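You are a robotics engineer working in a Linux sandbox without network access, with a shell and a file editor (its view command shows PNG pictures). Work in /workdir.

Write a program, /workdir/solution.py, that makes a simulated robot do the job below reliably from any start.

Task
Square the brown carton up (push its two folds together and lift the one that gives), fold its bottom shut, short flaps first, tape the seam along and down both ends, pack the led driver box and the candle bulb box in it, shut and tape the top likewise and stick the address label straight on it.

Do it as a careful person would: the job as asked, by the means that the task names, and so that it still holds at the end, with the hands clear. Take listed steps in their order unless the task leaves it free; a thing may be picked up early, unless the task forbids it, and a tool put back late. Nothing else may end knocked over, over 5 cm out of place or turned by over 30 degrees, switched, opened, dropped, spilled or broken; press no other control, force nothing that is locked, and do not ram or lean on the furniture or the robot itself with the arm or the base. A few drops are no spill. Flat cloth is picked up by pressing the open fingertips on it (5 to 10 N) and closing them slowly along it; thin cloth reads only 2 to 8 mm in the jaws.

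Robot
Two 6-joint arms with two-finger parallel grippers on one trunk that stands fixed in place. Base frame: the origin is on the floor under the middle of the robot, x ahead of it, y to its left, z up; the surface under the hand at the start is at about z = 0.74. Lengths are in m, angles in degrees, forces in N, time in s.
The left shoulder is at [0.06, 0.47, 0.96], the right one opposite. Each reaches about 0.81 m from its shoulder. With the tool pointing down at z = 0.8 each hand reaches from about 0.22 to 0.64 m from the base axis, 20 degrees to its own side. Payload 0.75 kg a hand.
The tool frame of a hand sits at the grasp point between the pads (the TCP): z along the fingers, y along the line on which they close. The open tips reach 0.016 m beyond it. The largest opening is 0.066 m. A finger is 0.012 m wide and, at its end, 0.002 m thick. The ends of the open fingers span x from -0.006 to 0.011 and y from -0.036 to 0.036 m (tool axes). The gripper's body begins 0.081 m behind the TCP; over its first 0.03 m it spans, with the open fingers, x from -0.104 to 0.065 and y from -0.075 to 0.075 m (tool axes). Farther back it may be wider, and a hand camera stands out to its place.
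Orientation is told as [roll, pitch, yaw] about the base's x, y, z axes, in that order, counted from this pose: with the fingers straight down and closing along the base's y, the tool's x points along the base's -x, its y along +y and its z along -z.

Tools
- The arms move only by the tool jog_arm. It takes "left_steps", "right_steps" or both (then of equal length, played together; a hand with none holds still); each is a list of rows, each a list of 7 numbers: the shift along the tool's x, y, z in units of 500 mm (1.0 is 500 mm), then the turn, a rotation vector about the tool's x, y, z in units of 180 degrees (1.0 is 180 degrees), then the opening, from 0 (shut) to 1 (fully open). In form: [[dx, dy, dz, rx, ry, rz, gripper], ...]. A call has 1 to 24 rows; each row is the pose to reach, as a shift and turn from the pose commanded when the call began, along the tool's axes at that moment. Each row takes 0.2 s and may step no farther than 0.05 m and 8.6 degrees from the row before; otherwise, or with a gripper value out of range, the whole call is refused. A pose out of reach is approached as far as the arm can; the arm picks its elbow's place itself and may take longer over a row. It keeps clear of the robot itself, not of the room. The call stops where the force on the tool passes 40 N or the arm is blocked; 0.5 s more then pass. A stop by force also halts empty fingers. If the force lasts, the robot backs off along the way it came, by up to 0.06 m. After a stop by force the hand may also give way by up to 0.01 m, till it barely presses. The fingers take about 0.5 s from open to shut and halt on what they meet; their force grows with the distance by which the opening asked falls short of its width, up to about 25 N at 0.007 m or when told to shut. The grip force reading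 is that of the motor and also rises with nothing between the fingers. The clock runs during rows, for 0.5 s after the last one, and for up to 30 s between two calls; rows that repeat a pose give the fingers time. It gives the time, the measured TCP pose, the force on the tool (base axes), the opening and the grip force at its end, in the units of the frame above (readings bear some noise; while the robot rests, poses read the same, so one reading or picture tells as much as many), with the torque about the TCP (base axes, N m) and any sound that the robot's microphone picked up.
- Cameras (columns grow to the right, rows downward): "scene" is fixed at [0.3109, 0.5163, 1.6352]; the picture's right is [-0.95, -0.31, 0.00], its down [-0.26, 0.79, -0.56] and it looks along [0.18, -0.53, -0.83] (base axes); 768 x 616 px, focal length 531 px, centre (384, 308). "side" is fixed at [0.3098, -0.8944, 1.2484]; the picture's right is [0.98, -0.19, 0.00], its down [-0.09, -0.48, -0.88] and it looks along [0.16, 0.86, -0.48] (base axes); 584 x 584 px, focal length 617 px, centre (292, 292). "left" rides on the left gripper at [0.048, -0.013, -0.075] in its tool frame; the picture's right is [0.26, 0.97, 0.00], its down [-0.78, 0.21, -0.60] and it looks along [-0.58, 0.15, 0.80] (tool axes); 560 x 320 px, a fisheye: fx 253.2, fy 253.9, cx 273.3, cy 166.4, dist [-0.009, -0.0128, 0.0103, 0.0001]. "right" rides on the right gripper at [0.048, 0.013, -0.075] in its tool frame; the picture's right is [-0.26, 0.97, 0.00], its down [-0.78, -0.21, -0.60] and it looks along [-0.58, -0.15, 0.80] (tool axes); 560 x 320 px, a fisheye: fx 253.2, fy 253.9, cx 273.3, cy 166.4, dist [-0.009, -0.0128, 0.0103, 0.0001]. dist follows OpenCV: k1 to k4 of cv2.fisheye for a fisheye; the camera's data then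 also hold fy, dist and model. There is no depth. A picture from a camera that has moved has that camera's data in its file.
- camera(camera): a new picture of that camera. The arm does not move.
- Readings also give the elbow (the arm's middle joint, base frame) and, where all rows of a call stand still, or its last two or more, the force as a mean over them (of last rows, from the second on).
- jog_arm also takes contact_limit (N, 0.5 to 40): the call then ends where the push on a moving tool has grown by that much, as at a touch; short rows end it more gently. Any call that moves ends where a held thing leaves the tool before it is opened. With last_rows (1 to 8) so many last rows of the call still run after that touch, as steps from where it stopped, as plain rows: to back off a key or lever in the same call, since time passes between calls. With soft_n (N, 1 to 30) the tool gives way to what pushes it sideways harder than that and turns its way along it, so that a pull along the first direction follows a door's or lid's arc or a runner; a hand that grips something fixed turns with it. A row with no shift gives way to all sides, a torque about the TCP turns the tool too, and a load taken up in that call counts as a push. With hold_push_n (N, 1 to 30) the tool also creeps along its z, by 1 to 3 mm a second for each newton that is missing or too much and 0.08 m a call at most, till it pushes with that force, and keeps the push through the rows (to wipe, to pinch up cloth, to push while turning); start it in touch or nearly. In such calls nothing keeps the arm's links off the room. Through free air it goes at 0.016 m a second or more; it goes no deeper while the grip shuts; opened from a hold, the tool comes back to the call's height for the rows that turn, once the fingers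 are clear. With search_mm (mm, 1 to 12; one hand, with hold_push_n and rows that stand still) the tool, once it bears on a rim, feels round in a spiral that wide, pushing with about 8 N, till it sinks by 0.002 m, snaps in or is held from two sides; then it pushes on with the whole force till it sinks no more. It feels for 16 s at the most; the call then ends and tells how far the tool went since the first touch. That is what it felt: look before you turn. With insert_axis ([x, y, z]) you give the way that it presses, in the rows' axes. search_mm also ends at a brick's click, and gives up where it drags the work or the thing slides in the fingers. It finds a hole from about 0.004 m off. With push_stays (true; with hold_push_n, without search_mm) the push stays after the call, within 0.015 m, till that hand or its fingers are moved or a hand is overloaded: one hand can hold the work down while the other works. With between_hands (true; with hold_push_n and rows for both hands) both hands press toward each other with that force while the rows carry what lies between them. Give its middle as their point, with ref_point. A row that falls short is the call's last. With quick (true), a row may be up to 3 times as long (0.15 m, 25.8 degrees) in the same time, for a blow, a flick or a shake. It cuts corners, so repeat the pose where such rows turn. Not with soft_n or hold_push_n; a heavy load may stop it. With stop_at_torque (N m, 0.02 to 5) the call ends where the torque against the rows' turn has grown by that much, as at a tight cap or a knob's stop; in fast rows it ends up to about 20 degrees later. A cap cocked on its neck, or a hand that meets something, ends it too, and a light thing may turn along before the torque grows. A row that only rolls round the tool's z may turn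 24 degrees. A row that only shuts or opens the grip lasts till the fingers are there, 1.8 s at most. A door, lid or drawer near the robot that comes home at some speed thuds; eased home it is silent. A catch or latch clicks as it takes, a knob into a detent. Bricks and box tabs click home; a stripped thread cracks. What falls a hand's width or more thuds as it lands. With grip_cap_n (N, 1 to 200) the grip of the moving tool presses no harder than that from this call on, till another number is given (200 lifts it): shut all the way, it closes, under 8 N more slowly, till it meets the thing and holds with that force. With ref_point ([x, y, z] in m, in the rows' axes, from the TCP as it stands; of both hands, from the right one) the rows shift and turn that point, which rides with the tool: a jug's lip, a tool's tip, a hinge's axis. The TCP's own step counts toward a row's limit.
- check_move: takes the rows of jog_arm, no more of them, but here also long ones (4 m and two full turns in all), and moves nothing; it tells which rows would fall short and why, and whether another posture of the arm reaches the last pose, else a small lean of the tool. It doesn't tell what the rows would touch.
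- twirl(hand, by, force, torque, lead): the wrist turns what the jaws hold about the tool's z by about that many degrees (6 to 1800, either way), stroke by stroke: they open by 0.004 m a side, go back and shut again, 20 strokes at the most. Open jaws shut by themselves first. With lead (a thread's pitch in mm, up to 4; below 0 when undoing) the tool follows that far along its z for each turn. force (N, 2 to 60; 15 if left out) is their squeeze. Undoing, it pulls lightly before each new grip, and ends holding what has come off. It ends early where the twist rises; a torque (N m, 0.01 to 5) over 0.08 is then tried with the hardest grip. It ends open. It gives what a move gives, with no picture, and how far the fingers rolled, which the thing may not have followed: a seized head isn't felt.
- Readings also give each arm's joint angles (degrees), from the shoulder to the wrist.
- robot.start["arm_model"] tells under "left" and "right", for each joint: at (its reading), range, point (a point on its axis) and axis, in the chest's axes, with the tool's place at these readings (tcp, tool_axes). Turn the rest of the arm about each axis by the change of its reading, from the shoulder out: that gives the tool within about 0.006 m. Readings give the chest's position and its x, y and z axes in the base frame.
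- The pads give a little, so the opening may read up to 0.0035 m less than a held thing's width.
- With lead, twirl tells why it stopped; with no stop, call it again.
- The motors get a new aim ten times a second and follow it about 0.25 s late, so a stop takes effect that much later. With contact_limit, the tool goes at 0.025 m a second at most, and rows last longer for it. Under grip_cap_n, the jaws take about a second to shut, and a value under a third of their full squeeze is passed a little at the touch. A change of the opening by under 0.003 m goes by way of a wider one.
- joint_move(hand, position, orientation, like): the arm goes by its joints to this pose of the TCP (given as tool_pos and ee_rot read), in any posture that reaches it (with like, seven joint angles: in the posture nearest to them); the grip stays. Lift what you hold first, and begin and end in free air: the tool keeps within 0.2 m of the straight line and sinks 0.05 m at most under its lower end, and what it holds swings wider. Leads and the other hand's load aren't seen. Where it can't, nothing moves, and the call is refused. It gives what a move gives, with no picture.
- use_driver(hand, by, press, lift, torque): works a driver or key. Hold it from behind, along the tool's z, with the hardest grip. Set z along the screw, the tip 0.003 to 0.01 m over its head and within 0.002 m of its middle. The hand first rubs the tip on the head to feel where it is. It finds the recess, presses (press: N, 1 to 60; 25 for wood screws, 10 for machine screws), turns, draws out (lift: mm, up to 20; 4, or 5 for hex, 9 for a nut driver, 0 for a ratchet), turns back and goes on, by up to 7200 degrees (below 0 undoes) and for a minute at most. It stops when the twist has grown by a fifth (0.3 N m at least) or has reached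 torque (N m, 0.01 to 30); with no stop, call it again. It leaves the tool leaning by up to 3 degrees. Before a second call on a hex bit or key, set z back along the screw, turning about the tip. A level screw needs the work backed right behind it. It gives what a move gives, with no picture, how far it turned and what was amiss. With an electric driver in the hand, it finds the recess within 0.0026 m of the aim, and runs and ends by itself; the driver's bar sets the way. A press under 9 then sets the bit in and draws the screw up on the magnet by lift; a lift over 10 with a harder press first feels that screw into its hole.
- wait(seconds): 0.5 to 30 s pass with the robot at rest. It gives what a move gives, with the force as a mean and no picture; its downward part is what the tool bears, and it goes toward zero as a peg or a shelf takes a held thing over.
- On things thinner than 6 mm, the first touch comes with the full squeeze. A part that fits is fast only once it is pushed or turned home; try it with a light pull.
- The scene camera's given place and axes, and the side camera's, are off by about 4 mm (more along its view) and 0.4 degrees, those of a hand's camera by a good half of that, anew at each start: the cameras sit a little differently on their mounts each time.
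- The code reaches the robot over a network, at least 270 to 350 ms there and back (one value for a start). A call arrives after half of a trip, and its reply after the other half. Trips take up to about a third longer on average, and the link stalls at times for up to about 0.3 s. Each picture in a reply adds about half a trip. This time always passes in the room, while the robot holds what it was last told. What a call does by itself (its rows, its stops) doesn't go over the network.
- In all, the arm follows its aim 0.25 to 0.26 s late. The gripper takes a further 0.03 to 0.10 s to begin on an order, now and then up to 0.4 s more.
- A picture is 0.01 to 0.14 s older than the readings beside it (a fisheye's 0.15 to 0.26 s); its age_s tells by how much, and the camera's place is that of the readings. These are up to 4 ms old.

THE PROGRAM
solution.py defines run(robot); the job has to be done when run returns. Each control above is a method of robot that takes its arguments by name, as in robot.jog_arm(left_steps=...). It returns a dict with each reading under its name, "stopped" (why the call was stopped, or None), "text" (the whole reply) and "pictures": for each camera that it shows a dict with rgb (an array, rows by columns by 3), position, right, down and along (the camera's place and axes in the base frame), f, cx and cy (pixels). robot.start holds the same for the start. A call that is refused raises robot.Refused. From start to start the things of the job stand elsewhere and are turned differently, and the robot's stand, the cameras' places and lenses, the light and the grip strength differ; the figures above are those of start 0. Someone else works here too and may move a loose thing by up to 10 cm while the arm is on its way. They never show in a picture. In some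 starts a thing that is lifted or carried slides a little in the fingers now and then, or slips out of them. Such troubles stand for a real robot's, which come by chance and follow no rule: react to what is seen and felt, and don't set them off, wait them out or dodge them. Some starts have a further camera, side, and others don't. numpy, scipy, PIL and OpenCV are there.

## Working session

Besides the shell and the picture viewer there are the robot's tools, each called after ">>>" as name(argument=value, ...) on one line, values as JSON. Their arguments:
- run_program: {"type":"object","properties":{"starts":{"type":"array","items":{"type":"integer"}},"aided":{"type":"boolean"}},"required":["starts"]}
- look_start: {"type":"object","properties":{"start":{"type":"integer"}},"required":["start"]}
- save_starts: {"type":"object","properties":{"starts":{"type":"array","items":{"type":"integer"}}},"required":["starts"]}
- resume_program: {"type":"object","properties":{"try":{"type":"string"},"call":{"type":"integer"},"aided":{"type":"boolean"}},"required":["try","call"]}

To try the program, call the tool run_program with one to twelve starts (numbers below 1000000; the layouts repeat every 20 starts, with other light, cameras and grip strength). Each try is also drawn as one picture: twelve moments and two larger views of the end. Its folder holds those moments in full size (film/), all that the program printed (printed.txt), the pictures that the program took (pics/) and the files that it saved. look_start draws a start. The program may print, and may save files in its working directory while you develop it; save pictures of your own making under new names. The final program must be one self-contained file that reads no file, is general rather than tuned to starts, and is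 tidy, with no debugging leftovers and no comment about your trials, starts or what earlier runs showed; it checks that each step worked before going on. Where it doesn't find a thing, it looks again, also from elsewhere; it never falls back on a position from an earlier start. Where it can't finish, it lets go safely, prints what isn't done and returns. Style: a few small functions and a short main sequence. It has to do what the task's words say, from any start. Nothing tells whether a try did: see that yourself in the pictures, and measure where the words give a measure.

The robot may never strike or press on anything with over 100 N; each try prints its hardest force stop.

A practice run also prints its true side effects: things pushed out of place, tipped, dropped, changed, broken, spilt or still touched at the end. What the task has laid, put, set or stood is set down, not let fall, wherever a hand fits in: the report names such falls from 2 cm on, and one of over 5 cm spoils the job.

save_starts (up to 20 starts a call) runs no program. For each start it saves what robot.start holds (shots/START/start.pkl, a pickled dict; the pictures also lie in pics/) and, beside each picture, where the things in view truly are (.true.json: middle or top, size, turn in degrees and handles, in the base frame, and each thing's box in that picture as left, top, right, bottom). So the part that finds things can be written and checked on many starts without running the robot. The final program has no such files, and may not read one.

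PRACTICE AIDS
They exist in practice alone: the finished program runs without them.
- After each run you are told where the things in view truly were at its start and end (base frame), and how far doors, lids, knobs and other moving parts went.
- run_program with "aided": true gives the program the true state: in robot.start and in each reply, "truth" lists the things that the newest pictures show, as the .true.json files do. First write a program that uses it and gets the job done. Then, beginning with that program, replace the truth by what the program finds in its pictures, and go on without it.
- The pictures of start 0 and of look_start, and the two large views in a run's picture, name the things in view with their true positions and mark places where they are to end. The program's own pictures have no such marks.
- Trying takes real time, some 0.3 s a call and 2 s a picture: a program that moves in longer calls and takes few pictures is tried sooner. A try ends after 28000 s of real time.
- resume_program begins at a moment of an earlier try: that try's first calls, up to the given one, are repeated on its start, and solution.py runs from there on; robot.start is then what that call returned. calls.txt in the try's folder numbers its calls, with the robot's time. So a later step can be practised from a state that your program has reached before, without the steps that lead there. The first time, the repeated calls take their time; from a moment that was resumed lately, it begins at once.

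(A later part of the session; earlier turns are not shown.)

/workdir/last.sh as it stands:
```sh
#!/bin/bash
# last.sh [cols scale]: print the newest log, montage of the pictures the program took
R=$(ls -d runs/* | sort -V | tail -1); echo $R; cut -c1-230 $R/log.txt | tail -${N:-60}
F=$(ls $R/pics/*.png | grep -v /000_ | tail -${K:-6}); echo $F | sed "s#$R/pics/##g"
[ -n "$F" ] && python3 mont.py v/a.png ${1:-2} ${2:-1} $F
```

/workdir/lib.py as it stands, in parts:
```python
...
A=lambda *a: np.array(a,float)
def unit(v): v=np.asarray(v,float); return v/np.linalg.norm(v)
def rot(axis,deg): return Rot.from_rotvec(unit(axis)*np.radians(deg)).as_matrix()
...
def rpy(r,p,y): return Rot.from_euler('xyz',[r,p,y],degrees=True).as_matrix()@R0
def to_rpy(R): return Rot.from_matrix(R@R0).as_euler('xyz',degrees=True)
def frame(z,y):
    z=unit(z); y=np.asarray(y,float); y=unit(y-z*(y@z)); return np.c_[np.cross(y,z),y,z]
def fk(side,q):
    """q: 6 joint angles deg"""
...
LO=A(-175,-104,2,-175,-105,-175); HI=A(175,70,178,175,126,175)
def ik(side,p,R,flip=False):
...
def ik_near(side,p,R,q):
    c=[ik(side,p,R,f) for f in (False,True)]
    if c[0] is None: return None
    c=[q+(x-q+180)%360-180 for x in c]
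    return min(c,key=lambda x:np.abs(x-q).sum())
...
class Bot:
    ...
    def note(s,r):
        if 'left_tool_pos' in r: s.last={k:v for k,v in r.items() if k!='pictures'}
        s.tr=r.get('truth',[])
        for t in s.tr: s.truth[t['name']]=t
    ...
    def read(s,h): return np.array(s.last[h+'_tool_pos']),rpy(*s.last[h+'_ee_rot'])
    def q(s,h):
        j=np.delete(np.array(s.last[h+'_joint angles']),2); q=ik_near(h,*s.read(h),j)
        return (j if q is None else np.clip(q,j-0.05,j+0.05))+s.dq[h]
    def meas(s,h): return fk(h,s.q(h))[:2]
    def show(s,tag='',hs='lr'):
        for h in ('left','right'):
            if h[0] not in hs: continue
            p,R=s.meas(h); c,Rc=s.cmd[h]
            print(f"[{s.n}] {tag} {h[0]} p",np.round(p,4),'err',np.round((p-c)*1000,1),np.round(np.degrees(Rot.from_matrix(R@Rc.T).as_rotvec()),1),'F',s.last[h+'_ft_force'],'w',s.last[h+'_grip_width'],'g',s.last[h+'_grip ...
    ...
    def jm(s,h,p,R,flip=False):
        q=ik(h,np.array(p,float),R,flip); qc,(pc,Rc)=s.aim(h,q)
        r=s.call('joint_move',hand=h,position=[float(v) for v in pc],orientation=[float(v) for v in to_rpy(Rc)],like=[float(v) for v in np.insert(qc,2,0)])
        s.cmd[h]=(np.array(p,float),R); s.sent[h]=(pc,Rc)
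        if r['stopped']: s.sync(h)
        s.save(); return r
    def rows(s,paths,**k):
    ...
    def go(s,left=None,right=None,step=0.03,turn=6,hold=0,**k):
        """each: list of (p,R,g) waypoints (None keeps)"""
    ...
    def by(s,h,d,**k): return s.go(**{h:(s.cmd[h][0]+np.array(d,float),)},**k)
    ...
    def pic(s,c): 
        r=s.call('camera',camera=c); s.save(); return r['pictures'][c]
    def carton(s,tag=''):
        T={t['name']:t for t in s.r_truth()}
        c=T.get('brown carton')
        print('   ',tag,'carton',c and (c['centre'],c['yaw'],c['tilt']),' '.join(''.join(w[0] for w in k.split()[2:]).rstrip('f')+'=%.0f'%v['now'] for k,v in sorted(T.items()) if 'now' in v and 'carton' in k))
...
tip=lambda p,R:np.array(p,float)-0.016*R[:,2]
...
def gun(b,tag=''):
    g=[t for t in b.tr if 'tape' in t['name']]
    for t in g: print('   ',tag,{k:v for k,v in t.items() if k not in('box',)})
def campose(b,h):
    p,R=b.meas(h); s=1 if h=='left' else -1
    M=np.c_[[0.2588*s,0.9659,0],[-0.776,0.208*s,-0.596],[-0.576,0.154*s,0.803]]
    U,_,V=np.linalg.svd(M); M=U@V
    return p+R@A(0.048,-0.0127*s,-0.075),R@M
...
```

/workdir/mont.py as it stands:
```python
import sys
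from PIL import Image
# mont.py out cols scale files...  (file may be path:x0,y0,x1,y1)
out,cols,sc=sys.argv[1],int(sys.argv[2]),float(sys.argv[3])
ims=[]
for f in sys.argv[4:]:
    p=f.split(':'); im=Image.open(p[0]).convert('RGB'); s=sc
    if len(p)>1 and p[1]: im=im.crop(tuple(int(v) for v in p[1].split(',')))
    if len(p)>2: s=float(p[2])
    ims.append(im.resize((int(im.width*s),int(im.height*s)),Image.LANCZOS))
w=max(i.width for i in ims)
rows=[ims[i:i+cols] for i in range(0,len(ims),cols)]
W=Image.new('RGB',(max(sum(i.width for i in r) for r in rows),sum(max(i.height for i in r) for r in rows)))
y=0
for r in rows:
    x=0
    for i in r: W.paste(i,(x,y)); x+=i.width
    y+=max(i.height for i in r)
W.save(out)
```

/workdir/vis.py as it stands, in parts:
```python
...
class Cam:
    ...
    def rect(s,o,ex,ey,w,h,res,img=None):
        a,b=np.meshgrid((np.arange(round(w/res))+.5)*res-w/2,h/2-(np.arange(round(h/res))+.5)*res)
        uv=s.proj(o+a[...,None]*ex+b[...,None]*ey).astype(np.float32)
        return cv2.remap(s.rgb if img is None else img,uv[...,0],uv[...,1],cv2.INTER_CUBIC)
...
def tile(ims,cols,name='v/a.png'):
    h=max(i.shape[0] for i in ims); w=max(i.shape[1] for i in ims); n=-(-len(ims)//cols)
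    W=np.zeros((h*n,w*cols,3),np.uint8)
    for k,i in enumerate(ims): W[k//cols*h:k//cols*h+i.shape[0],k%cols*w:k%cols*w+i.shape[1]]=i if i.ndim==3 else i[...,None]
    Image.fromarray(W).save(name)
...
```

View /workdir/v/a.png

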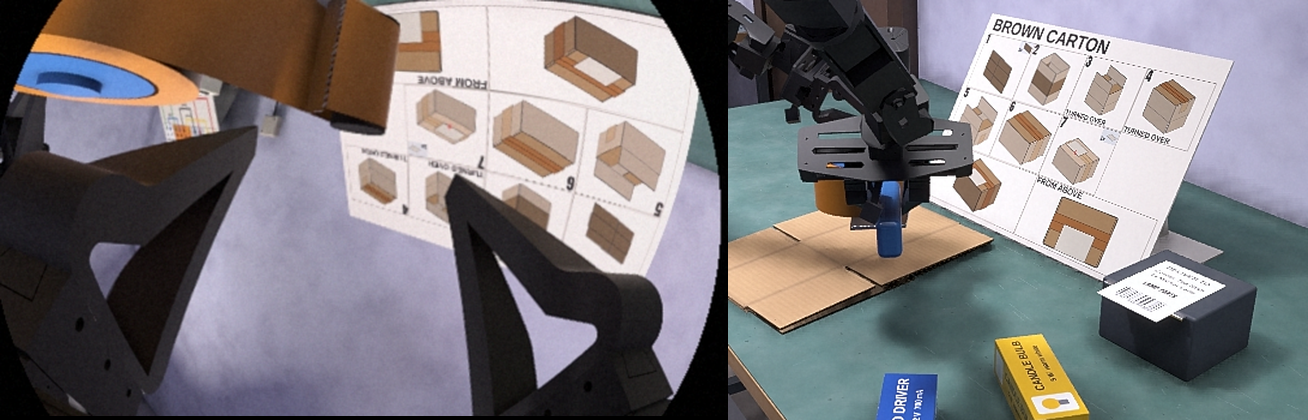

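```bash
cd /workdir && cat >> lib.py <<'E'
def snap(b,c,tag=''):
    p=b.pic(c); d={k:v for k,v in p.items()}
    if c in('left','right'):
        P,R=campose(b,c); d.update(position=P,right=R[:,0],down=R[:,1],along=R[:,2])
    d['truth']=b.tr; d['hands']={h:b.meas(h) for h in('left','right')}
    pickle.dump(d,open(f'snap_{b.n}.pkl','wb')); return d
def viewpose(h,target,back,dist,yaw=0):
    """tool pose whose camera sees target from direction back"""
    s=1 if h=='left' else -1
    a=unit(A(-0.35,0.1*s,0.93)); best=None
    for r in range(0,360,10):
        M=frame(-back,rot(Z,r)@Y+1e-3*Z); T=frame(a,Y); R=M@T.T
        p=target+unit(back)*dist-R@A(0.048,-0.0127*s,-0.075); q=ik(h,p,R)
        if q is None or (q<LO).any() or (q>HI).any(): continue
        c=abs(q[3])+abs(q[5])*0.5+abs((r-yaw+180)%360-180)
        if best is None or c<best[0]: best=(c,p,R)
    return best[1:]
E
cat > exp.py <<'E'
def main(robot):
    b=Bot(robot,'/workdir/runs/016_start10/state_16.pkl')
    b.by('left',A(0,0.1,0.12))
    def tool(head,G):
        R=G@b.mem['G'].T; return head-G@A(0.142,-0.035,0)-R@b.mem['c'],R
    head=A(0.40,0.12,0.85)
    G=rot(Z,75)@rot(Y,-5)
    b.go(right=tool(head,G),step=0.03); b.show('there','r')
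    for t,back,d in ((head,A(0,0.05,1),0.17),(head-0.08*G[:,0],A(0,0.15,1),0.26),(head,A(-0.2,1,0.5),0.16)):
        b.jm('left',*viewpose('left',t,back,d))
        snap(b,'left'); gun(b)
E
echo
```

```text
(no output)
```

>>> resume_program(try="016_start10", call=16, aided=true)

```text
start 10: the program ran to its end; ended at 38 s after 8 calls; force stops 0; side effects: order gun is still touched; picture: runs/017_start10/film.png
truly, at the start (base frame, m): brown carton middle [0.378, 0.083, 0.742], turned 9.0 degrees; led driver box middle [0.314, -0.302, 0.76], turned 55.0 degrees; brown carton inside top [0.385, 0.039, 0.813], turned 9.0 degrees; candle bulb box middle [0.453, -0.313, 0.76], turned 69.0 degrees; address label middle [0.622, -0.304, 0.815], turned -84.0 degrees; brown carton left bottom flap middle [0.362, -0.003, 0.748], turned to 0.0 degrees (shut 90.0, open 0.0); brown carton left wall middle [0.348, 0.078, 0.748], turned to 2.0 degrees (shut 90.0, open 0.0); brown carton front bottom flap middle [0.392, -0.002, 0.742], turned to 0.0 degrees (shut 90.0, open 0.0); brown carton left top flap middle [0.335, 0.16, 0.748], turned to 0.0 degrees (shut 90.0, open 0.0); brown carton front top flap middle [0.364, 0.168, 0.742], turned to 0.0 degrees (shut 90.0, open 0.0); label feeder middle [0.648, -0.301, 0.777], turned -84.0 degrees; brown carton back wall middle [0.516, 0.106, 0.751], turned to 178.0 degrees (shut 90.0, open 0.0); brown carton back bottom flap middle [0.53, 0.021, 0.751], turned to 0.0 degrees (shut 90.0, open 0.0); brown carton back top flap middle [0.502, 0.191, 0.751], turned to 0.0 degrees (shut 90.0, open 0.0); brown carton right bottom flap middle [0.559, 0.03, 0.744], turned to -0.0 degrees (shut 90.0,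 open 0.0); brown carton right top flap middle [0.532, 0.192, 0.744], turned to -0.0 degrees (shut 90.0, open 0.0)
truly, at the end (base frame, m): brown carton middle [0.378, 0.083, 0.742], turned 9.0 degrees; led driver box middle [0.314, -0.302, 0.76], turned 55.0 degrees; brown carton inside top [0.385, 0.039, 0.813], turned 9.0 degrees; candle bulb box middle [0.453, -0.313, 0.76], turned 69.0 degrees; address label middle [0.622, -0.304, 0.815], turned -84.0 degrees; blue tape gun middle [0.33, -0.006, 0.83], turned 76.0 degrees; brown carton left bottom flap middle [0.362, -0.003, 0.748], turned to 0.0 degrees (shut 90.0, open 0.0); brown carton front bottom flap middle [0.392, -0.002, 0.742], turned to 0.0 degrees (shut 90.0, open 0.0); brown carton front top flap middle [0.364, 0.168, 0.742], turned to 0.0 degrees (shut 90.0, open 0.0); brown carton left top flap middle [0.335, 0.16, 0.748], turned to 0.0 degrees (shut 90.0, open 0.0); brown carton back top flap middle [0.502, 0.191, 0.751], turned to 0.0 degrees (shut 90.0, open 0.0); brown carton left wall middle [0.348, 0.078, 0.748], turned to 2.0 degrees (shut 90.0, open 0.0); brown carton right top flap middle [0.532, 0.192, 0.744], turned to -0.0 degrees (shut 90.0, open 0.0); brown carton back wall middle [0.516, 0.106, 0.751], turned to 178.0 degrees (shut 90.0, open 0.0); brown carton back bottom flap middle [0.53, 0.021, 0.751], turned to 0.0 degrees (shut 90.0, open 0.0); brown carton right bottom flap middle [0.559, 0.03, 0.744], turned to -0.0 degrees (shut 90.0, open 0.0)
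truly, parts that move: brown carton left bottom flap turns from 90 (shut) to 0 (open) degrees: 0 at the start, 0 to 0 on the way, 0 at the end; brown carton left wall turns from 90 (shut) to 0 (open) degrees: 2 at the start, 2 to 2 on the way, 2 at the end; brown carton front bottom flap turns from 90 (shut) to 0 (open) degrees: 0 at the start, 0 to 0 on the way, 0 at the end; brown carton left top flap turns from 90 (shut) to 0 (open) degrees: 0 at the start, 0 to 0 on the way, 0 at the end; brown carton front top flap turns from 90 (shut) to 0 (open) degrees: 0 at the start, 0 to 0 on the way, 0 at the end; brown carton back wall turns from 90 (shut) to 0 (open) degrees: 178 at the start, 178 to 178 on the way, 178 at the end; brown carton back bottom flap turns from 90 (shut) to 0 (open) degrees: 0 at the start, 0 to 0 on the way, 0 at the end; brown carton back top flap turns from 90 (shut) to 0 (open) degrees: 0 at the start, 0 to 0 on the way, 0 at the end
```

```bash
cd /workdir && K=3 ./last.sh 2 1.15
```

```text
runs/017_start10
[18] there r p [ 0.3316 -0.0685  0.8283] err [-2.4 -0.2 -3.5] [-0.8 -0.6  1. ] F [-4.0, -4.0, -0.3] w 0.0218 g 22.9
     {'name': 'blue tape gun', 'centre': [0.33, -0.006, 0.829], 'size': [0.307, 0.125, 0.058], 'yaw': 76.0, 'tilt': 4, 'foot_top_z': [0.789, 0.87], 'handles': [[0.323, -0.101, 0.823]]}
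     {'name': 'blue tape gun', 'centre': [0.33, -0.006, 0.829], 'size': [0.307, 0.125, 0.058], 'yaw': 76.0, 'tilt': 4, 'foot_top_z': [0.789, 0.87], 'handles': [[0.323, -0.101, 0.824]]}
     {'name': 'blue tape gun', 'centre': [0.33, -0.006, 0.83], 'size': [0.307, 0.125, 0.058], 'yaw': 76.0, 'tilt': 4, 'foot_top_z': [0.789, 0.87], 'handles': [[0.324, -0.1, 0.824]]}
027_left.png 030_left.png 032_left.png
```

View /workdir/v/a.png

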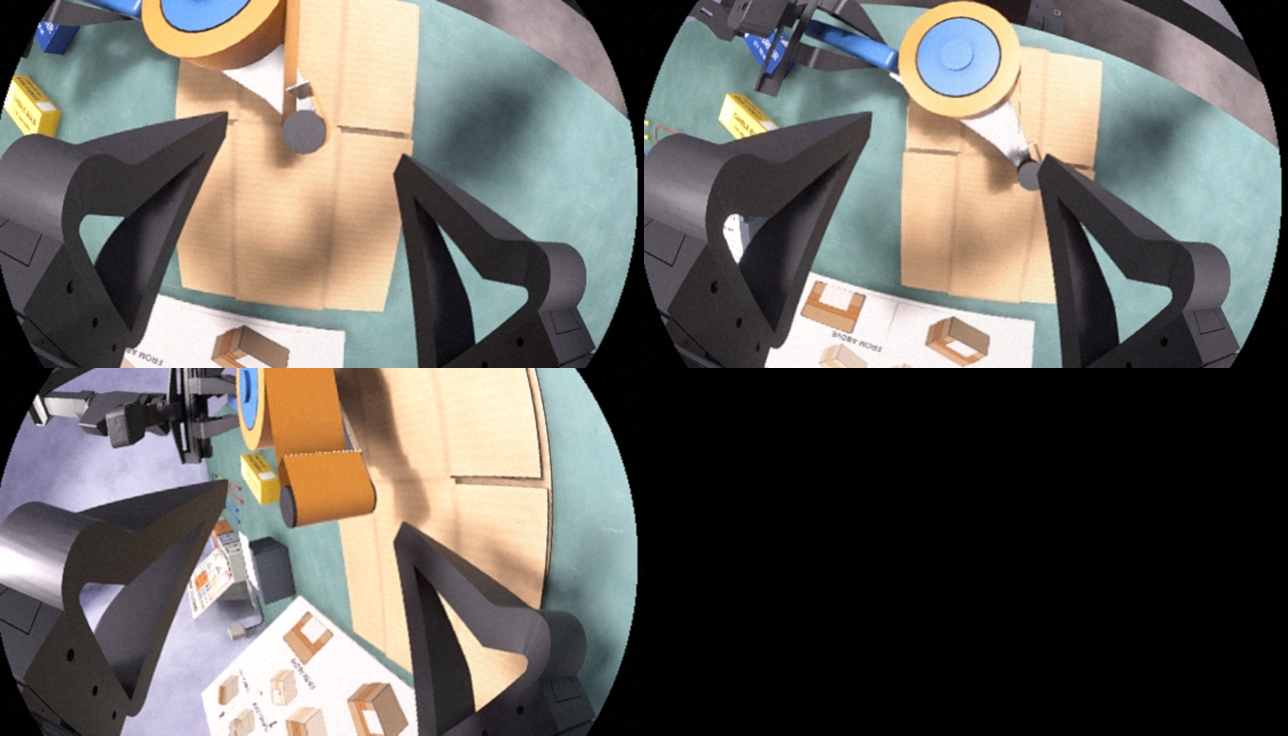

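```bash
cd /workdir && cat > an3.py <<'E'
from vis import *
ims=[]
for n in (20,22):
    d=pickle.load(open(f'runs/017_start10/snap_{n}.pkl','rb')); cam=Cam(d)
    g=[t for t in d['truth'] if 'tape' in t['name']][0]
    G=rot(Z,g['yaw'])@rot(Y,-g['tilt']); c=A(*g['centre'])
    im=cam.rect(c+0.027*G[:,2],G[:,0],G[:,1],0.34,0.16,0.0004).copy()
    for x in np.arange(-.16,.17,.02): cv2.line(im,(int((x+.17)/.0004),0),(int((x+.17)/.0004),400),(255,0,0) if abs(x)<1e-6 else (90,90,255),1)
    for y in np.arange(-.06,.07,.02): cv2.line(im,(0,int((.08-y)/.0004)),(850,int((.08-y)/.0004)),(255,0,0) if abs(y)<1e-6 else (90,90,255),1)
    ims.append(im)
tile(ims,1)
E
ls runs/017_start10/snap*; python3 an3.py
```

```text
runs/017_start10/snap_20.pkl
runs/017_start10/snap_22.pkl
runs/017_start10/snap_24.pkl
```

View /workdir/v/a.png

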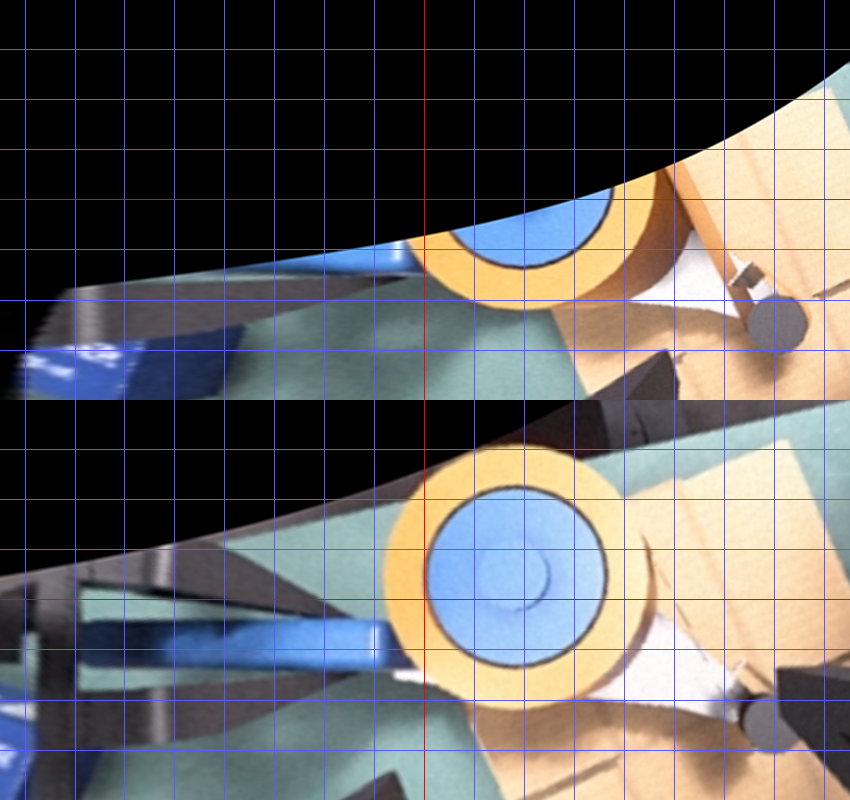

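```bash
cd /workdir && cat >> lib.py <<'E'
ROLLER=A(0.141,-0.050,0)
def gunframe(t,al):
    a=np.radians(al); gx=-t*np.cos(a)-Z*np.sin(a); gy=-t*np.sin(a)+Z*np.cos(a)
    return np.c_[gx,gy,np.cross(gx,gy)]
def guntool(b,head,G):
    R=G@b.mem['G'].T; return head-G@ROLLER-R@b.mem['c'],R
def gunfix(b,tag=''):
    """gun in the tool frame from the truth, assuming it only pivots about the closing axis"""
    g=[t for t in b.tr if 'tape gun' in t['name']]
    if not g: print('no gun'); return
    g=g[0]; p,R=b.meas('right'); c=R.T@(A(*g['centre'])-p); h=R.T@(A(*g['handles'][0])-p); d=c-h
    ang=np.degrees(np.arctan2(-d[0],d[2])); pry=np.degrees(np.arcsin(d[1]/np.linalg.norm(d)))-10.8
    G=rot(Y,-ang)@np.c_[Z,Y,-X]
    print('   ',tag,'gun pivot %.1f pry %.1f'%(ang,pry),'tcp in gun',G.T@-c,'roller',p+R@(c+G@rot(Z,pry)@ROLLER))
    return G,c
def names(b): print([t['name'] for t in b.tr if not any(w in t['name'] for w in('carton','box','plug','lead','label'))])
E
cat > exp.py <<'E'
def main(robot):
    b=Bot(robot,'/workdir/runs/017_start10/state_24.pkl')
    b.mem['G'],b.mem['c']=gunfix(b)
    b.by('left',A(0,0.1,0.05))
    b.by('right',A(0.0,-0.08,0.12))
    t=-X; G=gunframe(t,45); h0=A(0.55,0.03,0.7525+0.012)
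    p,R=guntool(b,h0+0.05*Z,G)
    b.go(right=(p,R)); b.show('over','r')
    # left pins the carton and watches
    Rl=frame(A(0,-0.5,-0.85),X)
    Rl=Rl if Rl[1,0]>0 else Rl@rot(Z,180)
    q=A(0.50,0.19,0.7525)
    b.jm('left',tip(q+0.05*Z,Rl),Rl); b.go(left=(tip(q-0.006*Z,Rl),None,1),step=0.015); b.show('pin','l')
    snap(b,'left'); G,c=gunfix(b); b.mem['G'],b.mem['c']=G,c; G=gunframe(t,45)
    for dz in (0.015,0.005,-0.005,-0.015):
        b.go(right=guntool(b,h0+dz*Z,G),step=0.01); b.show(f'dz{dz}','r'); gunfix(b)
    snap(b,'left')
    for d in (0.02,0.05,0.10):
        b.go(right=guntool(b,h0+d*t-0.015*Z,G),step=0.01); b.show(f'd{d}','r'); gunfix(b); b.carton()
    snap(b,'left'); names(b)
    b.go(right=guntool(b,h0+0.12*t+0.05*Z,G),step=0.01); b.show(f'up','r'); gunfix(b); b.carton()
    snap(b,'left'); b.pic('side'); names(b)
E
echo
```

```text
(no output)
```

>>> resume_program(try="017_start10", call=24, aided=true)

```text
start 10: the program ran to its end; ended at 57 s after 12 calls; force stops 0; side effects: order back top is still touched; order gun is still touched; picture: runs/018_start10/film.png
truly, at the start (base frame, m): brown carton middle [0.378, 0.083, 0.742], turned 9.0 degrees; led driver box middle [0.314, -0.302, 0.76], turned 55.0 degrees; brown carton inside top [0.385, 0.039, 0.813], turned 9.0 degrees; candle bulb box middle [0.453, -0.313, 0.76], turned 69.0 degrees; address label middle [0.622, -0.304, 0.815], turned -84.0 degrees; brown carton left bottom flap middle [0.362, -0.003, 0.748], turned to 0.0 degrees (shut 90.0, open 0.0); brown carton left wall middle [0.348, 0.078, 0.748], turned to 2.0 degrees (shut 90.0, open 0.0); brown carton front bottom flap middle [0.392, -0.002, 0.742], turned to 0.0 degrees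 (shut 90.0, open 0.0); brown carton left top flap middle [0.335, 0.16, 0.748], turned to 0.0 degrees (shut 90.0, open 0.0); brown carton front top flap middle [0.364, 0.168, 0.742], turned to 0.0 degrees (shut 90.0, open 0.0); label feeder middle [0.648, -0.301, 0.777], turned -84.0 degrees; brown carton back wall middle [0.516, 0.106, 0.751], turned to 178.0 degrees (shut 90.0, open 0.0); brown carton back bottom flap middle [0.53, 0.021, 0.751], turned to 0.0 degrees (shut 90.0, open 0.0); brown carton back top flap middle [0.502, 0.191, 0.751], turned to 0.0 degrees (shut 90.0, open 0.0); brown carton right bottom flap middle [0.559, 0.03, 0.744], turned to -0.0 degrees (shut 90.0, open 0.0); brown carton right top flap middle [0.532, 0.192, 0.744], turned to -0.0 degrees (shut 90.0, open 0.0)
truly, at the end (base frame, m): brown carton middle [0.379, 0.083, 0.745], turned 8.0 degrees; led driver box middle [0.314, -0.302, 0.76], turned 55.0 degrees; brown carton inside top [0.387, 0.039, 0.817], turned 8.0 degrees; candle bulb box middle [0.453, -0.313, 0.76], turned 69.0 degrees; address label middle [0.622, -0.304, 0.815], turned -84.0 degrees; brown carton back top flap middle [0.506, 0.187, 0.749], turned to 0.5 degrees (shut 90.0, open 0.0); brown carton right top flap middle [0.536, 0.187, 0.742], turned to -0.1 degrees (shut 90.0, open 0.0); blue tape gun middle [0.47, 0.029, 0.893], turned 1.0 degrees; brown carton back wall middle [0.518, 0.102, 0.749], turned to 178.0 degrees (shut 90.0, open 0.0); brown carton front top flap middle [0.367, 0.168, 0.745], turned to 0.0 degrees (shut 90.0, open 0.0); brown carton left top flap middle [0.338, 0.161, 0.752], turned to -0.0 degrees (shut 90.0, open 0.0); brown carton right bottom flap middle [0.558, 0.024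, 0.742], turned to 0.0 degrees (shut 90.0, open 0.0); brown carton left bottom flap middle [0.36, -0.003, 0.752], turned to -0.0 degrees (shut 90.0, open 0.0); brown carton back bottom flap middle [0.529, 0.016, 0.749], turned to 0.4 degrees (shut 90.0, open 0.0); brown carton front bottom flap middle [0.39, -0.003, 0.745], turned to 0.0 degrees (shut 90.0, open 0.0); brown carton left wall middle [0.349, 0.079, 0.752], turned to 2.0 degrees (shut 90.0, open 0.0)
truly, parts that move: brown carton left bottom flap turns from 90 (shut) to 0 (open) degrees: 0 at the start, 0 to 0 on the way, -0 at the end; brown carton left wall turns from 90 (shut) to 0 (open) degrees: 2 at the start, 2 to 2 on the way, 2 at the end; brown carton front bottom flap turns from 90 (shut) to 0 (open) degrees: 0 at the start, 0 to 0 on the way, 0 at the end; brown carton left top flap turns from 90 (shut) to 0 (open) degrees: 0 at the start, 0 to 0 on the way, -0 at the end; brown carton front top flap turns from 90 (shut) to 0 (open) degrees: 0 at the start, 0 to 0 on the way, 0 at the end; brown carton back wall turns from 90 (shut) to 0 (open) degrees: 178 at the start, 178 to 178 on the way, 178 at the end; brown carton back bottom flap turns from 90 (shut) to 0 (open) degrees: 0 at the start, 0 to 0.4 on the way, 0.4 at the end; brown carton back top flap turns from 90 (shut) to 0 (open) degrees: 0 at the start, 0 to 0.5 on the way, 0.5 at the end
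```

```bash
cd /workdir && K=4 ./last.sh 2 1
```

```text
runs/018_start10
     gun pivot 47.4 pry 0.2 tcp in gun [-0.0585 -0.0182  0.0025] roller [0.4136 0.1177 0.8395]
[27] over r p [0.4281 0.0283 0.9699] err [-3.3  0.7 -8.1] [ 0.7  1.3 -0.4] F [-4.6, -5.9, 0.2] w 0.0218 g 23.1
[29] pin l p [0.504  0.1947 0.771 ] err [ 4.  -3.4 10.7] [-0.7 -0.3  0.3] F [-10.6, 6.0, 14.5] w 0.0659 g 0.0
     gun pivot 46.6 pry -1.6 tcp in gun [-0.0644 -0.014   0.0056] roller [0.542  0.0371 0.7961]
[31] dz0.015 r p [0.4277 0.0243 0.9406] err [-2.6 -0.1 -9.5] [-0.8  1.1 -0. ] F [-0.2, 0.6, -1.8] w 0.0218 g 22.9
     gun pivot 46.7 pry -1.6 tcp in gun [-0.0647 -0.0145  0.0054] roller [0.541  0.0268 0.7661]
[32] dz0.005 r p [0.428  0.0246 0.9353] err [-2.2  0.2 -4.9] [-0.7  0.4  0.2] F [-1.0, 1.1, 0.4] w 0.0218 g 22.2
     gun pivot 46.4 pry -1.5 tcp in gun [-0.0644 -0.0151  0.0053] roller [0.544  0.0292 0.763 ]
[33] dz-0.005 r p [0.4287 0.0258 0.9307] err [-1.6  1.4  0.5] [-0.6 -0.5  0.6] F [0.2, 0.7, 2.4] w 0.0218 g 22.9
     gun pivot 46.8 pry -0.2 tcp in gun [-0.0645 -0.0162  0.0052] roller [0.5512 0.0299 0.7623]
[34] dz-0.015 r p [0.4283 0.0269 0.9249] err [-1.9  2.5  4.7] [-0.5 -1.6  1.3] F [0.1, 1.3, 5.1] w 0.0218 g 23.1
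     gun pivot 46.9 pry 1.0 tcp in gun [-0.0631 -0.0173  0.0054] roller [0.5562 0.0328 0.7619]
[36] d0.02 r p [0.4123 0.0229 0.9228] err [ 2.  -1.5  2.7] [-0.5 -1.5  0.7] F [6.5, 8.3, -2.3] w 0.0218 g 23.2
     gun pivot 46.4 pry 2.9 tcp in gun [-0.0624 -0.0182  0.0054] roller [0.5445 0.0294 0.7633]
     carton ([0.379, 0.083, 0.745], 8.0, 2) bb=0 bt=0 bw=178 fb=0 ft=0 lb=-0 lt=-0 lw=2 rb=0 rt=-0
Traceback (most recent call last):
  File "solution.py", line 6, in run
    exec(open('/workdir/exp.py').read(),globals()); main(robot)
                                                    ~~~~^^^^^^^
  File "<string>", line 19, in main
  File "/workdir/lib.py", line 126, in go
    return s.rows(out,**k)
           ~~~~~~^^^^^^^^^
  File "/workdir/lib.py", line 103, in rows
    if q is None or (q<LO-1).any() or (q>HI+1).any(): raise ValueError(f'out of reach {h} {p} {q}')
                                                      ^^^^^^^^^^^^^^^^^^^^^^^^^^^^^^^^^^^^^^^^^^^^^
ValueError: out of reach right [0.3903 0.0244 0.9202] [ 56.2503  25.979  102.4533 179.905    9.3884 -53.8953]

033_left.png 041_left.png 047_left.png
```

```bash
cd /workdir && python3 - <<'E'
from lib import *
s=pickle.load(open('shots/10/start.pkl','rb'))
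for j in s['arm_model']['right']['joints'] if 'joints' in s['arm_model']['right'] else s['arm_model']['right']: print(j)
st=pickle.load(open('runs/018_start10/state_36.pkl','rb'))
class B: mem=st['mem']
for al in (45,30,20,60):
  for d in (0.02,0.05,0.1,0.15):
    p,R=guntool(B,A(0.55-d,0.03,0.75),gunframe(-X,al)); print(al,d,ik('right',p,R).round(),ik('right',p,R,True).round())
E
```

```text
at
range
point
axis
slides
tcp
tool_axes
45 0.02 [ 54.  28.  99. 166.   8. -41.] [ 54.  28.  99. -14.  -8. 139.]
45 0.05 [  57.   25.  104. -174.   10.  -59.] [ 57.  25. 104.   6. -10. 121.]
45 0.1 [  64.   22.  110. -152.   14.  -77.] [ 64.  22. 110.  28. -14. 103.]
45 0.15 [  71.   19.  115. -137.   19.  -88.] [ 71.  19. 115.  43. -19.  92.]
30 0.02 [  61.   32.  109. -161.   32.  -80.] [ 61.  32. 109.  19. -32. 100.]
30 0.05 [  65.   30.  112. -155.   34.  -83.] [ 65.  30. 112.  25. -34.  97.]
30 0.1 [  72.   28.  117. -146.   38.  -87.] [ 72.  28. 117.  34. -38.  93.]
30 0.15 [  80.   27.  120. -137.   42.  -91.] [ 80.  27. 120.  43. -42.  89.]
20 0.02 [  65.   38.  111. -157.   48.  -87.] [ 65.  38. 111.  23. -48.  93.]
20 0.05 [  70.   37.  114. -153.   50.  -88.] [ 70.  37. 114.  27. -50.  92.]
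20 0.1 [  77.   36.  118. -145.   54.  -91.] [ 77.  36. 118.  35. -54.  89.]
20 0.15 [  85.   35.  119. -136.   57.  -93.] [ 85.  35. 119.  44. -57.  87.]
60 0.02 [47. 31. 83. 47. 20. 86.] [  47.   31.   83. -133.  -20.  -94.]
60 0.05 [49. 28. 89. 49. 16. 85.] [  49.   28.   89. -131.  -16.  -95.]
60 0.1 [54. 22. 98. 50. 11. 86.] [  54.   22.   98. -130.  -11.  -94.]
60 0.15 [ 60.  18. 105.  43.   5.  96.] [  60.   18.  105. -137.   -5.  -84.]
```

View /workdir/v/a.png

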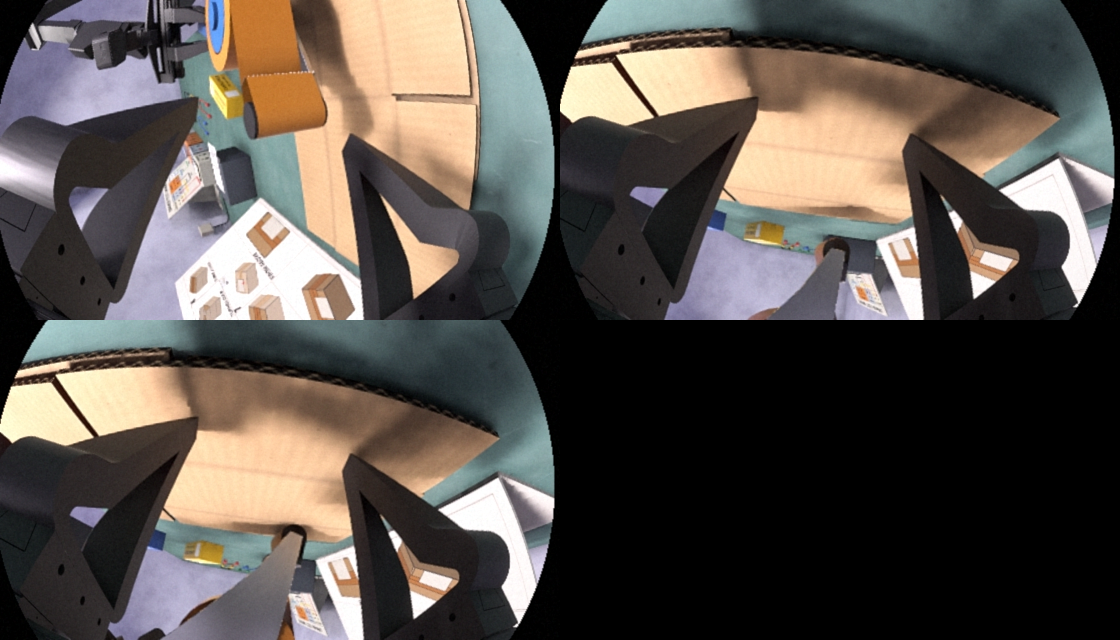

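```bash
cd /workdir && python3 -c "
import pickle
s=pickle.load(open('shots/10/start.pkl','rb')); print(s['arm_model']['right']['range'])"; cat > exp.py <<'E'
def main(robot):
    b=Bot(robot,'/workdir/runs/018_start10/state_27.pkl')
    t=-X; G=gunframe(t,30); h0=A(0.57,0.03,0.7525+0.012)
    b.jm('right',*guntool(b,h0+0.06*Z,G),flip=True); b.show('over','r')
    b.jm('left',*viewpose('left',h0+0.06*t,A(0.1,1,0.8),0.22,yaw=0))
    snap(b,'left'); b.mem['G'],b.mem['c']=gunfix(b)
    for dz in (0.015,0.0,-0.012):
        b.go(right=guntool(b,h0+dz*Z,G),step=0.01); b.show(f'dz{dz}','r'); gunfix(b)
    for d in (0.02,0.05,0.10):
        b.go(right=guntool(b,h0+d*t-0.012*Z,G),step=0.01); b.show(f'd{d}','r'); gunfix(b); b.carton()
    snap(b,'left'); names(b)
    b.go(right=guntool(b,h0+0.14*t+0.03*Z,G),step=0.01); b.show(f'up','r'); gunfix(b); b.carton()
    snap(b,'left'); b.pic('side'); names(b)
E
echo
```

```text
[[-175.0, 175.0], [-104.0, 70.0], [0.0, 0.0], [2.0, 178.0], [-175.0, 175.0], [-105.0, 126.0], [-175.0, 175.0]]
```

>>> resume_program(try="018_start10", call=27, aided=true)

```text
start 10: the program ran to its end; ended at 47 s after 1 calls; force stops 0; side effects: order gun is still touched; picture: runs/019_start10/film.png
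truly, at the start (base frame, m): brown carton middle [0.378, 0.083, 0.742], turned 9.0 degrees; led driver box middle [0.314, -0.302, 0.76], turned 55.0 degrees; brown carton inside top [0.385, 0.039, 0.813], turned 9.0 degrees; candle bulb box middle [0.453, -0.313, 0.76], turned 69.0 degrees; address label middle [0.622, -0.304, 0.815], turned -84.0 degrees; brown carton left bottom flap middle [0.362, -0.003, 0.748], turned to 0.0 degrees (shut 90.0, open 0.0); brown carton left wall middle [0.348, 0.078, 0.748], turned to 2.0 degrees (shut 90.0, open 0.0); brown carton front bottom flap middle [0.392, -0.002, 0.742], turned to 0.0 degrees (shut 90.0, open 0.0); brown carton left top flap middle [0.335, 0.16, 0.748], turned to 0.0 degrees (shut 90.0, open 0.0); brown carton front top flap middle [0.364, 0.168, 0.742], turned to 0.0 degrees (shut 90.0, open 0.0); label feeder middle [0.648, -0.301, 0.777], turned -84.0 degrees; brown carton back wall middle [0.516, 0.106, 0.751], turned to 178.0 degrees (shut 90.0, open 0.0); brown carton back bottom flap middle [0.53, 0.021, 0.751], turned to 0.0 degrees (shut 90.0, open 0.0); brown carton back top flap middle [0.502, 0.191, 0.751], turned to 0.0 degrees (shut 90.0, open 0.0); brown carton right bottom flap middle [0.559, 0.03, 0.744], turned to -0.0 degrees (shut 90.0, open 0.0); brown carton right top flap middle [0.532, 0.192, 0.744], turned to -0.0 degrees (shut 90.0, open 0.0)
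truly, at the end (base frame, m): brown carton middle [0.378, 0.083, 0.742], turned 9.0 degrees; led driver box middle [0.314, -0.302, 0.76], turned 55.0 degrees; candle bulb box middle [0.453, -0.313, 0.76], turned 69.0 degrees; address label middle [0.622, -0.304, 0.815], turned -84.0 degrees; blue tape gun middle [0.48, 0.032, 0.94], turned -1.0 degrees; brown carton back top flap middle [0.502, 0.191, 0.751], turned to 0.0 degrees (shut 90.0, open 0.0); brown carton front top flap middle [0.364, 0.168, 0.742], turned to 0.0 degrees (shut 90.0, open 0.0); brown carton front bottom flap middle [0.392, -0.002, 0.742], turned to 0.0 degrees (shut 90.0, open 0.0); brown carton left bottom flap middle [0.362, -0.003, 0.748], turned to 0.0 degrees (shut 90.0, open 0.0); brown carton left top flap middle [0.335, 0.16, 0.748], turned to 0.0 degrees (shut 90.0, open 0.0); brown carton left wall middle [0.348, 0.078, 0.748], turned to 2.0 degrees (shut 90.0, open 0.0); brown carton back bottom flap middle [0.53, 0.021, 0.751], turned to 0.0 degrees (shut 90.0, open 0.0); brown carton back wall middle [0.516, 0.106, 0.751], turned to 178.0 degrees (shut 90.0, open 0.0); brown carton right bottom flap middle [0.559, 0.03, 0.744], turned to -0.0 degrees (shut 90.0, open 0.0); carton leaflet middle [0.757, 0.012, 0.873], turned -84.0 degrees; label feeder middle [0.648, -0.301, 0.777], turned -84.0 degrees
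truly, parts that move: brown carton left bottom flap turns from 90 (shut) to 0 (open) degrees: 0 at the start, 0 to 0 on the way, 0 at the end; brown carton left wall turns from 90 (shut) to 0 (open) degrees: 2 at the start, 2 to 2 on the way, 2 at the end; brown carton front bottom flap turns from 90 (shut) to 0 (open) degrees: 0 at the start, 0 to 0 on the way, 0 at the end; brown carton left top flap turns from 90 (shut) to 0 (open) degrees: 0 at the start, 0 to 0 on the way, 0 at the end; brown carton front top flap turns from 90 (shut) to 0 (open) degrees: 0 at the start, 0 to 0 on the way, 0 at the end; brown carton back wall turns from 90 (shut) to 0 (open) degrees: 178 at the start, 178 to 178 on the way, 178 at the end; brown carton back bottom flap turns from 90 (shut) to 0 (open) degrees: 0 at the start, 0 to 0 on the way, 0 at the end; brown carton back top flap turns from 90 (shut) to 0 (open) degrees: 0 at the start, 0 to 0 on the way, 0 at the end
```

```bash
cd /workdir && K=4 ./last.sh 2 1
```

```text
runs/019_start10
ine 6, in run
    exec(open('/workdir/exp.py').read(),globals()); main(robot)
                                                    ~~~~^^^^^^^
  File "<string>", line 4, in main
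  File "/workdir/lib.py", line 91, in jm
    r=s.call('joint_move',hand=h,position=[float(v) for v in pc],orientation=[float(v) for v in to_rpy(Rc)],like=[float(v) for v in np.insert(qc,2,0)])
  File "/workdir/lib.py", line 70, in call
    r=getattr(s.r,name)(**k); s.n+=1; s.note(r)
           ~~~~~~~~~~~~^^
Refused: it found no way there; nothing moved

ls: cannot access 'runs/019_start10/pics/*.png': No such file or directory
```

```bash
cd /workdir && cat >> lib.py <<'E'
def jgo(b,step=0.035,turn=7,**Q):
    """joint-space move through rows"""
    n=1
    while True:
        P={h:[fk(h,b.qd[h]+(q-b.qd[h])*i/n)[:2] for i in range(n+1)] for h,q in Q.items()}
        if all(np.linalg.norm(a[0]-c[0])<step and np.degrees(Rot.from_matrix(a[1].T@c[1]).magnitude())<turn for p in P.values() for a,c in zip(p,p[1:])) and all(np.abs(q-b.qd[h]).max()/n<9 for h,q in Q.items()): break
        n+=1
    r=b.rows({h:[(p,R,b.open[h]) for p,R in v[1:]] for h,v in P.items()})
    for h,q in Q.items():
        if np.abs(b.q(h)-q).max()>15: print('POSTURE',h,b.q(h).round(),q.round())
    return r
E
cat > dry.py <<'E'
"""run exp.py against ideal kinematics to catch planning errors"""
import re,tempfile,traceback
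from lib import *
import lib
src=open('/workdir/exp.py').read(); m=re.search(r"'(/workdir/runs/[^']*pkl)'",src)
class Fake:
    class Refused(Exception): pass
    def __init__(s):
        if m: st=pickle.load(open(m.group(1),'rb')); s.start=dict(st['last'])
        else: s.start=pickle.load(open('/workdir/shots/10/start.pkl','rb')); s.start['truth']=json.load(open('/workdir/shots/10/pics/000_scene.true.json'))['things']
        s.st=dict(s.start); s.sent=dict(st['sent']) if m else {h:(np.array(s.st[h+'_tool_pos']),rpy(*s.st[h+'_ee_rot'])) for h in('left','right')}
        if m: s.st['truth']=list(st['truth'].values())
    def out(s,**k): return dict(s.st,stopped=None,text='time',**k)
    def put(s,h,p,R,like=None):
        q=ik_near(h,p,R,np.delete(s.st[h+'_joint angles'] if like is None else like,2)); s.sent[h]=(p,R)
        if q is None: print('DRY: unreachable',h,p); return
        s.st[h+'_tool_pos']=list(p); s.st[h+'_ee_rot']=list(to_rpy(R)); s.st[h+'_joint angles']=list(np.insert(q,2,0))
    def jog_arm(s,**k):
        for h in('left','right'):
            p0,R0_=s.sent[h]; last=(p0,R0_)
            for r in k.get(h+'_steps',[]):
                p,R=p0+R0_@A(*r[:3])*.5,R0_@Rot.from_rotvec(A(*r[3:6])*np.pi).as_matrix()
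                if np.linalg.norm(p-last[0])>0.05 or np.degrees(Rot.from_matrix(R.T@last[1]).magnitude())>8.6: print('DRY: row too long',h,np.linalg.norm(p-last[0]),np.degrees(Rot.from_matrix(R.T@last[1]).magnitude()))
                s.put(h,p,R); last=(p,R)
        return s.out()
    def joint_move(s,hand,position,orientation,like): s.put(hand,A(*position),rpy(*orientation),like); return s.out()
    def wait(s,seconds): return s.out()
    def camera(s,camera): return s.out(pictures={camera:{'rgb':0}})
os.chdir(tempfile.mkdtemp()); so=sys.stdout
try: exec(src,globals()); main(Fake()); err='ok'
except Exception: err=traceback.format_exc()[-600:]
sys.stdout=so; L=open('log.txt').read().split('\n')
print('\n'.join(l[:200] for l in L if len(sys.argv)>1 or l.startswith(('DRY','POSTURE','HIT'))),err)
E
python3 - <<'E'
s=open('/workdir/exp.py').read()
s=s.replace("b.jm('right',*guntool(b,h0+0.06*Z,G),flip=True);","b.go(right=guntool(b,h0+0.06*Z,gunframe(t,60))); print(b.qd['right']); jgo(b,right=ik('right',*guntool(b,h0+0.06*Z,G),flip=True));")
open('/workdir/exp.py','w').write(s)
E
python3 dry.py
```

```text
 ok
```

>>> resume_program(try="018_start10", call=27, aided=true)

```text
start 10: the program ran to its end; ended at 66 s after 14 calls; force stops 0; side effects: order gun is still touched; picture: runs/020_start10/film.png
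truly, at the start (base frame, m): brown carton middle [0.378, 0.083, 0.742], turned 9.0 degrees; led driver box middle [0.314, -0.302, 0.76], turned 55.0 degrees; brown carton inside top [0.385, 0.039, 0.813], turned 9.0 degrees; candle bulb box middle [0.453, -0.313, 0.76], turned 69.0 degrees; address label middle [0.622, -0.304, 0.815], turned -84.0 degrees; brown carton left bottom flap middle [0.362, -0.003, 0.748], turned to 0.0 degrees (shut 90.0, open 0.0); brown carton left wall middle [0.348, 0.078, 0.748], turned to 2.0 degrees (shut 90.0, open 0.0); brown carton front bottom flap middle [0.392, -0.002, 0.742], turned to 0.0 degrees (shut 90.0, open 0.0); brown carton left top flap middle [0.335, 0.16, 0.748], turned to 0.0 degrees (shut 90.0, open 0.0); brown carton front top flap middle [0.364, 0.168, 0.742], turned to 0.0 degrees (shut 90.0, open 0.0); label feeder middle [0.648, -0.301, 0.777], turned -84.0 degrees; brown carton back wall middle [0.516, 0.106, 0.751], turned to 178.0 degrees (shut 90.0, open 0.0); brown carton back bottom flap middle [0.53, 0.021, 0.751], turned to 0.0 degrees (shut 90.0, open 0.0); brown carton back top flap middle [0.502, 0.191, 0.751], turned to 0.0 degrees (shut 90.0, open 0.0); brown carton right bottom flap middle [0.559, 0.03, 0.744], turned to -0.0 degrees (shut 90.0, open 0.0); brown carton right top flap middle [0.532, 0.192, 0.744], turned to -0.0 degrees (shut 90.0, open 0.0)
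truly, at the end (base frame, m): brown carton middle [0.378, 0.083, 0.742], turned 9.0 degrees; led driver box middle [0.314, -0.302, 0.76], turned 55.0 degrees; brown carton inside top [0.385, 0.039, 0.813], turned 9.0 degrees; candle bulb box middle [0.453, -0.313, 0.76], turned 69.0 degrees; address label middle [0.622, -0.304, 0.815], turned -84.0 degrees; blue tape gun middle [0.331, 0.026, 0.894], turned 0.0 degrees; brown carton back wall middle [0.516, 0.106, 0.751], turned to 178.0 degrees (shut 90.0, open 0.0); brown carton back top flap middle [0.502, 0.191, 0.751], turned to 0.0 degrees (shut 90.0, open 0.0); brown carton right bottom flap middle [0.559, 0.03, 0.744], turned to -0.0 degrees (shut 90.0, open 0.0); brown carton back bottom flap middle [0.53, 0.021, 0.75], turned to 0.4 degrees (shut 90.0, open 0.0); brown carton left wall middle [0.348, 0.078, 0.748], turned to 2.0 degrees (shut 90.0, open 0.0); brown carton left bottom flap middle [0.362, -0.003, 0.748], turned to 0.0 degrees (shut 90.0, open 0.0); brown carton front top flap middle [0.364, 0.168, 0.742], turned to 0.0 degrees (shut 90.0, open 0.0); brown carton front bottom flap middle [0.392, -0.002, 0.742], turned to 0.1 degrees (shut 90.0, open 0.0); brown carton left top flap middle [0.335, 0.16, 0.748], turned to 0.0 degrees (shut 90.0, open 0.0); carton leaflet middle [0.757, 0.012, 0.873], turned -84.0 degrees
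truly, parts that move: brown carton left bottom flap turns from 90 (shut) to 0 (open) degrees: 0 at the start, 0 to 0 on the way, 0 at the end; brown carton left wall turns from 90 (shut) to 0 (open) degrees: 2 at the start, 2 to 2 on the way, 2 at the end; brown carton front bottom flap turns from 90 (shut) to 0 (open) degrees: 0 at the start, 0 to 0.1 on the way, 0.1 at the end; brown carton left top flap turns from 90 (shut) to 0 (open) degrees: 0 at the start, 0 to 0 on the way, 0 at the end; brown carton front top flap turns from 90 (shut) to 0 (open) degrees: 0 at the start, 0 to 0 on the way, 0 at the end; brown carton back wall turns from 90 (shut) to 0 (open) degrees: 178 at the start, 178 to 178 on the way, 178 at the end; brown carton back bottom flap turns from 90 (shut) to 0 (open) degrees: 0 at the start, 0 to 0.4 on the way, 0.4 at the end; brown carton back top flap turns from 90 (shut) to 0 (open) degrees: 0 at the start, 0 to 0 on the way, 0 at the end
```

```bash
cd /workdir && K=4 ./last.sh 2 1
```

```text
runs/020_start10
[43.4489 33.1151 66.1673 33.3566 33.2196 99.8096]
[29] over r p [0.4088 0.0278 0.9363] err [ -4.3   0.2 -15.5] [-0.4  2.9 -0.1] F [6.0, 8.1, -9.3] w 0.0218 g 22.8
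     gun pivot 48.2 pry -0.2 tcp in gun [-0.0578 -0.0165  0.0041] roller [0.5579 0.0258 0.8002]
[32] dz0.015 r p [0.4136 0.0228 0.8997] err [-0.9 -3.1 -8.2] [-0.4  1.9 -0.6] F [0.7, 1.8, -0.2] w 0.0218 g 23.0
     gun pivot 48.0 pry -0.3 tcp in gun [-0.0583 -0.0167  0.0038] roller [0.5645 0.0245 0.7654]
[33] dz0.0 r p [0.4141 0.0236 0.8898] err [-0.5 -2.2 -3.1] [-0.8  0.2  0.1] F [-1.7, -1.4, 2.1] w 0.0218 g 23.1
     gun pivot 47.4 pry 0.2 tcp in gun [-0.057  -0.0173  0.0037] roller [0.5691 0.0286 0.7622]
[34] dz-0.012 r p [0.4141 0.0244 0.8817] err [-0.5 -1.5  0.8] [-0.9 -1.   0.5] F [-2.6, -2.8, 4.6] w 0.0218 g 22.7
     gun pivot 47.8 pry 1.7 tcp in gun [-0.0567 -0.0193  0.0039] roller [0.5753 0.0291 0.7619]
[35] d0.02 r p [0.3951 0.0245 0.8817] err [ 0.5 -1.4  0.8] [-0.6 -1.1  0.5] F [5.6, 6.6, -5.3] w 0.0218 g 22.9
     gun pivot 47.8 pry 1.6 tcp in gun [-0.0572 -0.0183  0.0028] roller [0.5563 0.0286 0.7609]
     carton ([0.378, 0.083, 0.745], 9.0, 2) bb=0 bt=0 bw=178 fb=0 ft=0 lb=0 lt=0 lw=2 rb=0 rt=-0
[36] d0.05 r p [0.3652 0.0248 0.8821] err [ 0.7 -1.1  1.2] [-0.8 -1.3  0.4] F [4.4, 6.2, -5.4] w 0.0218 g 22.7
     gun pivot 47.8 pry 2.1 tcp in gun [-0.0578 -0.019   0.0035] roller [0.5287 0.0293 0.7632]
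     carton ([0.378, 0.083, 0.745], 9.0, 2) bb=0 bt=0 bw=178 fb=0 ft=0 lb=0 lt=0 lw=2 rb=0 rt=-0
[37] d0.1 r p [0.3164 0.0259 0.8831] err [1.8 0.  2.3] [-0.7 -1.5  0.5] F [2.7, 5.7, -6.4] w 0.0218 g 23.2
     gun pivot 47.9 pry 1.9 tcp in gun [-0.0577 -0.0187  0.0034] roller [0.4797 0.0304 0.7642]
     carton ([0.378, 0.083, 0.742], 9.0, 0) bb=0 bt=0 bw=178 fb=0 ft=0 lb=0 lt=0 lw=2 rb=-0 rt=-0
['blue tape gun']
[39] up r p [0.2724 0.0239 0.9115] err [ -2.2  -2.  -11.4] [-0.5  2.2 -0.5] F [3.1, 8.4, -10.9] w 0.0218 g 22.9
     gun pivot 48.2 pry 1.8 tcp in gun [-0.0584 -0.0173  0.0027] roller [0.4274 0.0242 0.7806]
     carton ([0.378, 0.083, 0.742], 9.0, 0) bb=0 bt=0 bw=178 fb=0 ft=0 lb=0 lt=0 lw=2 rb=-0 rt=-0
['blue tape gun']
043_left.png 051_left.png 054_left.png 055_side.png
```

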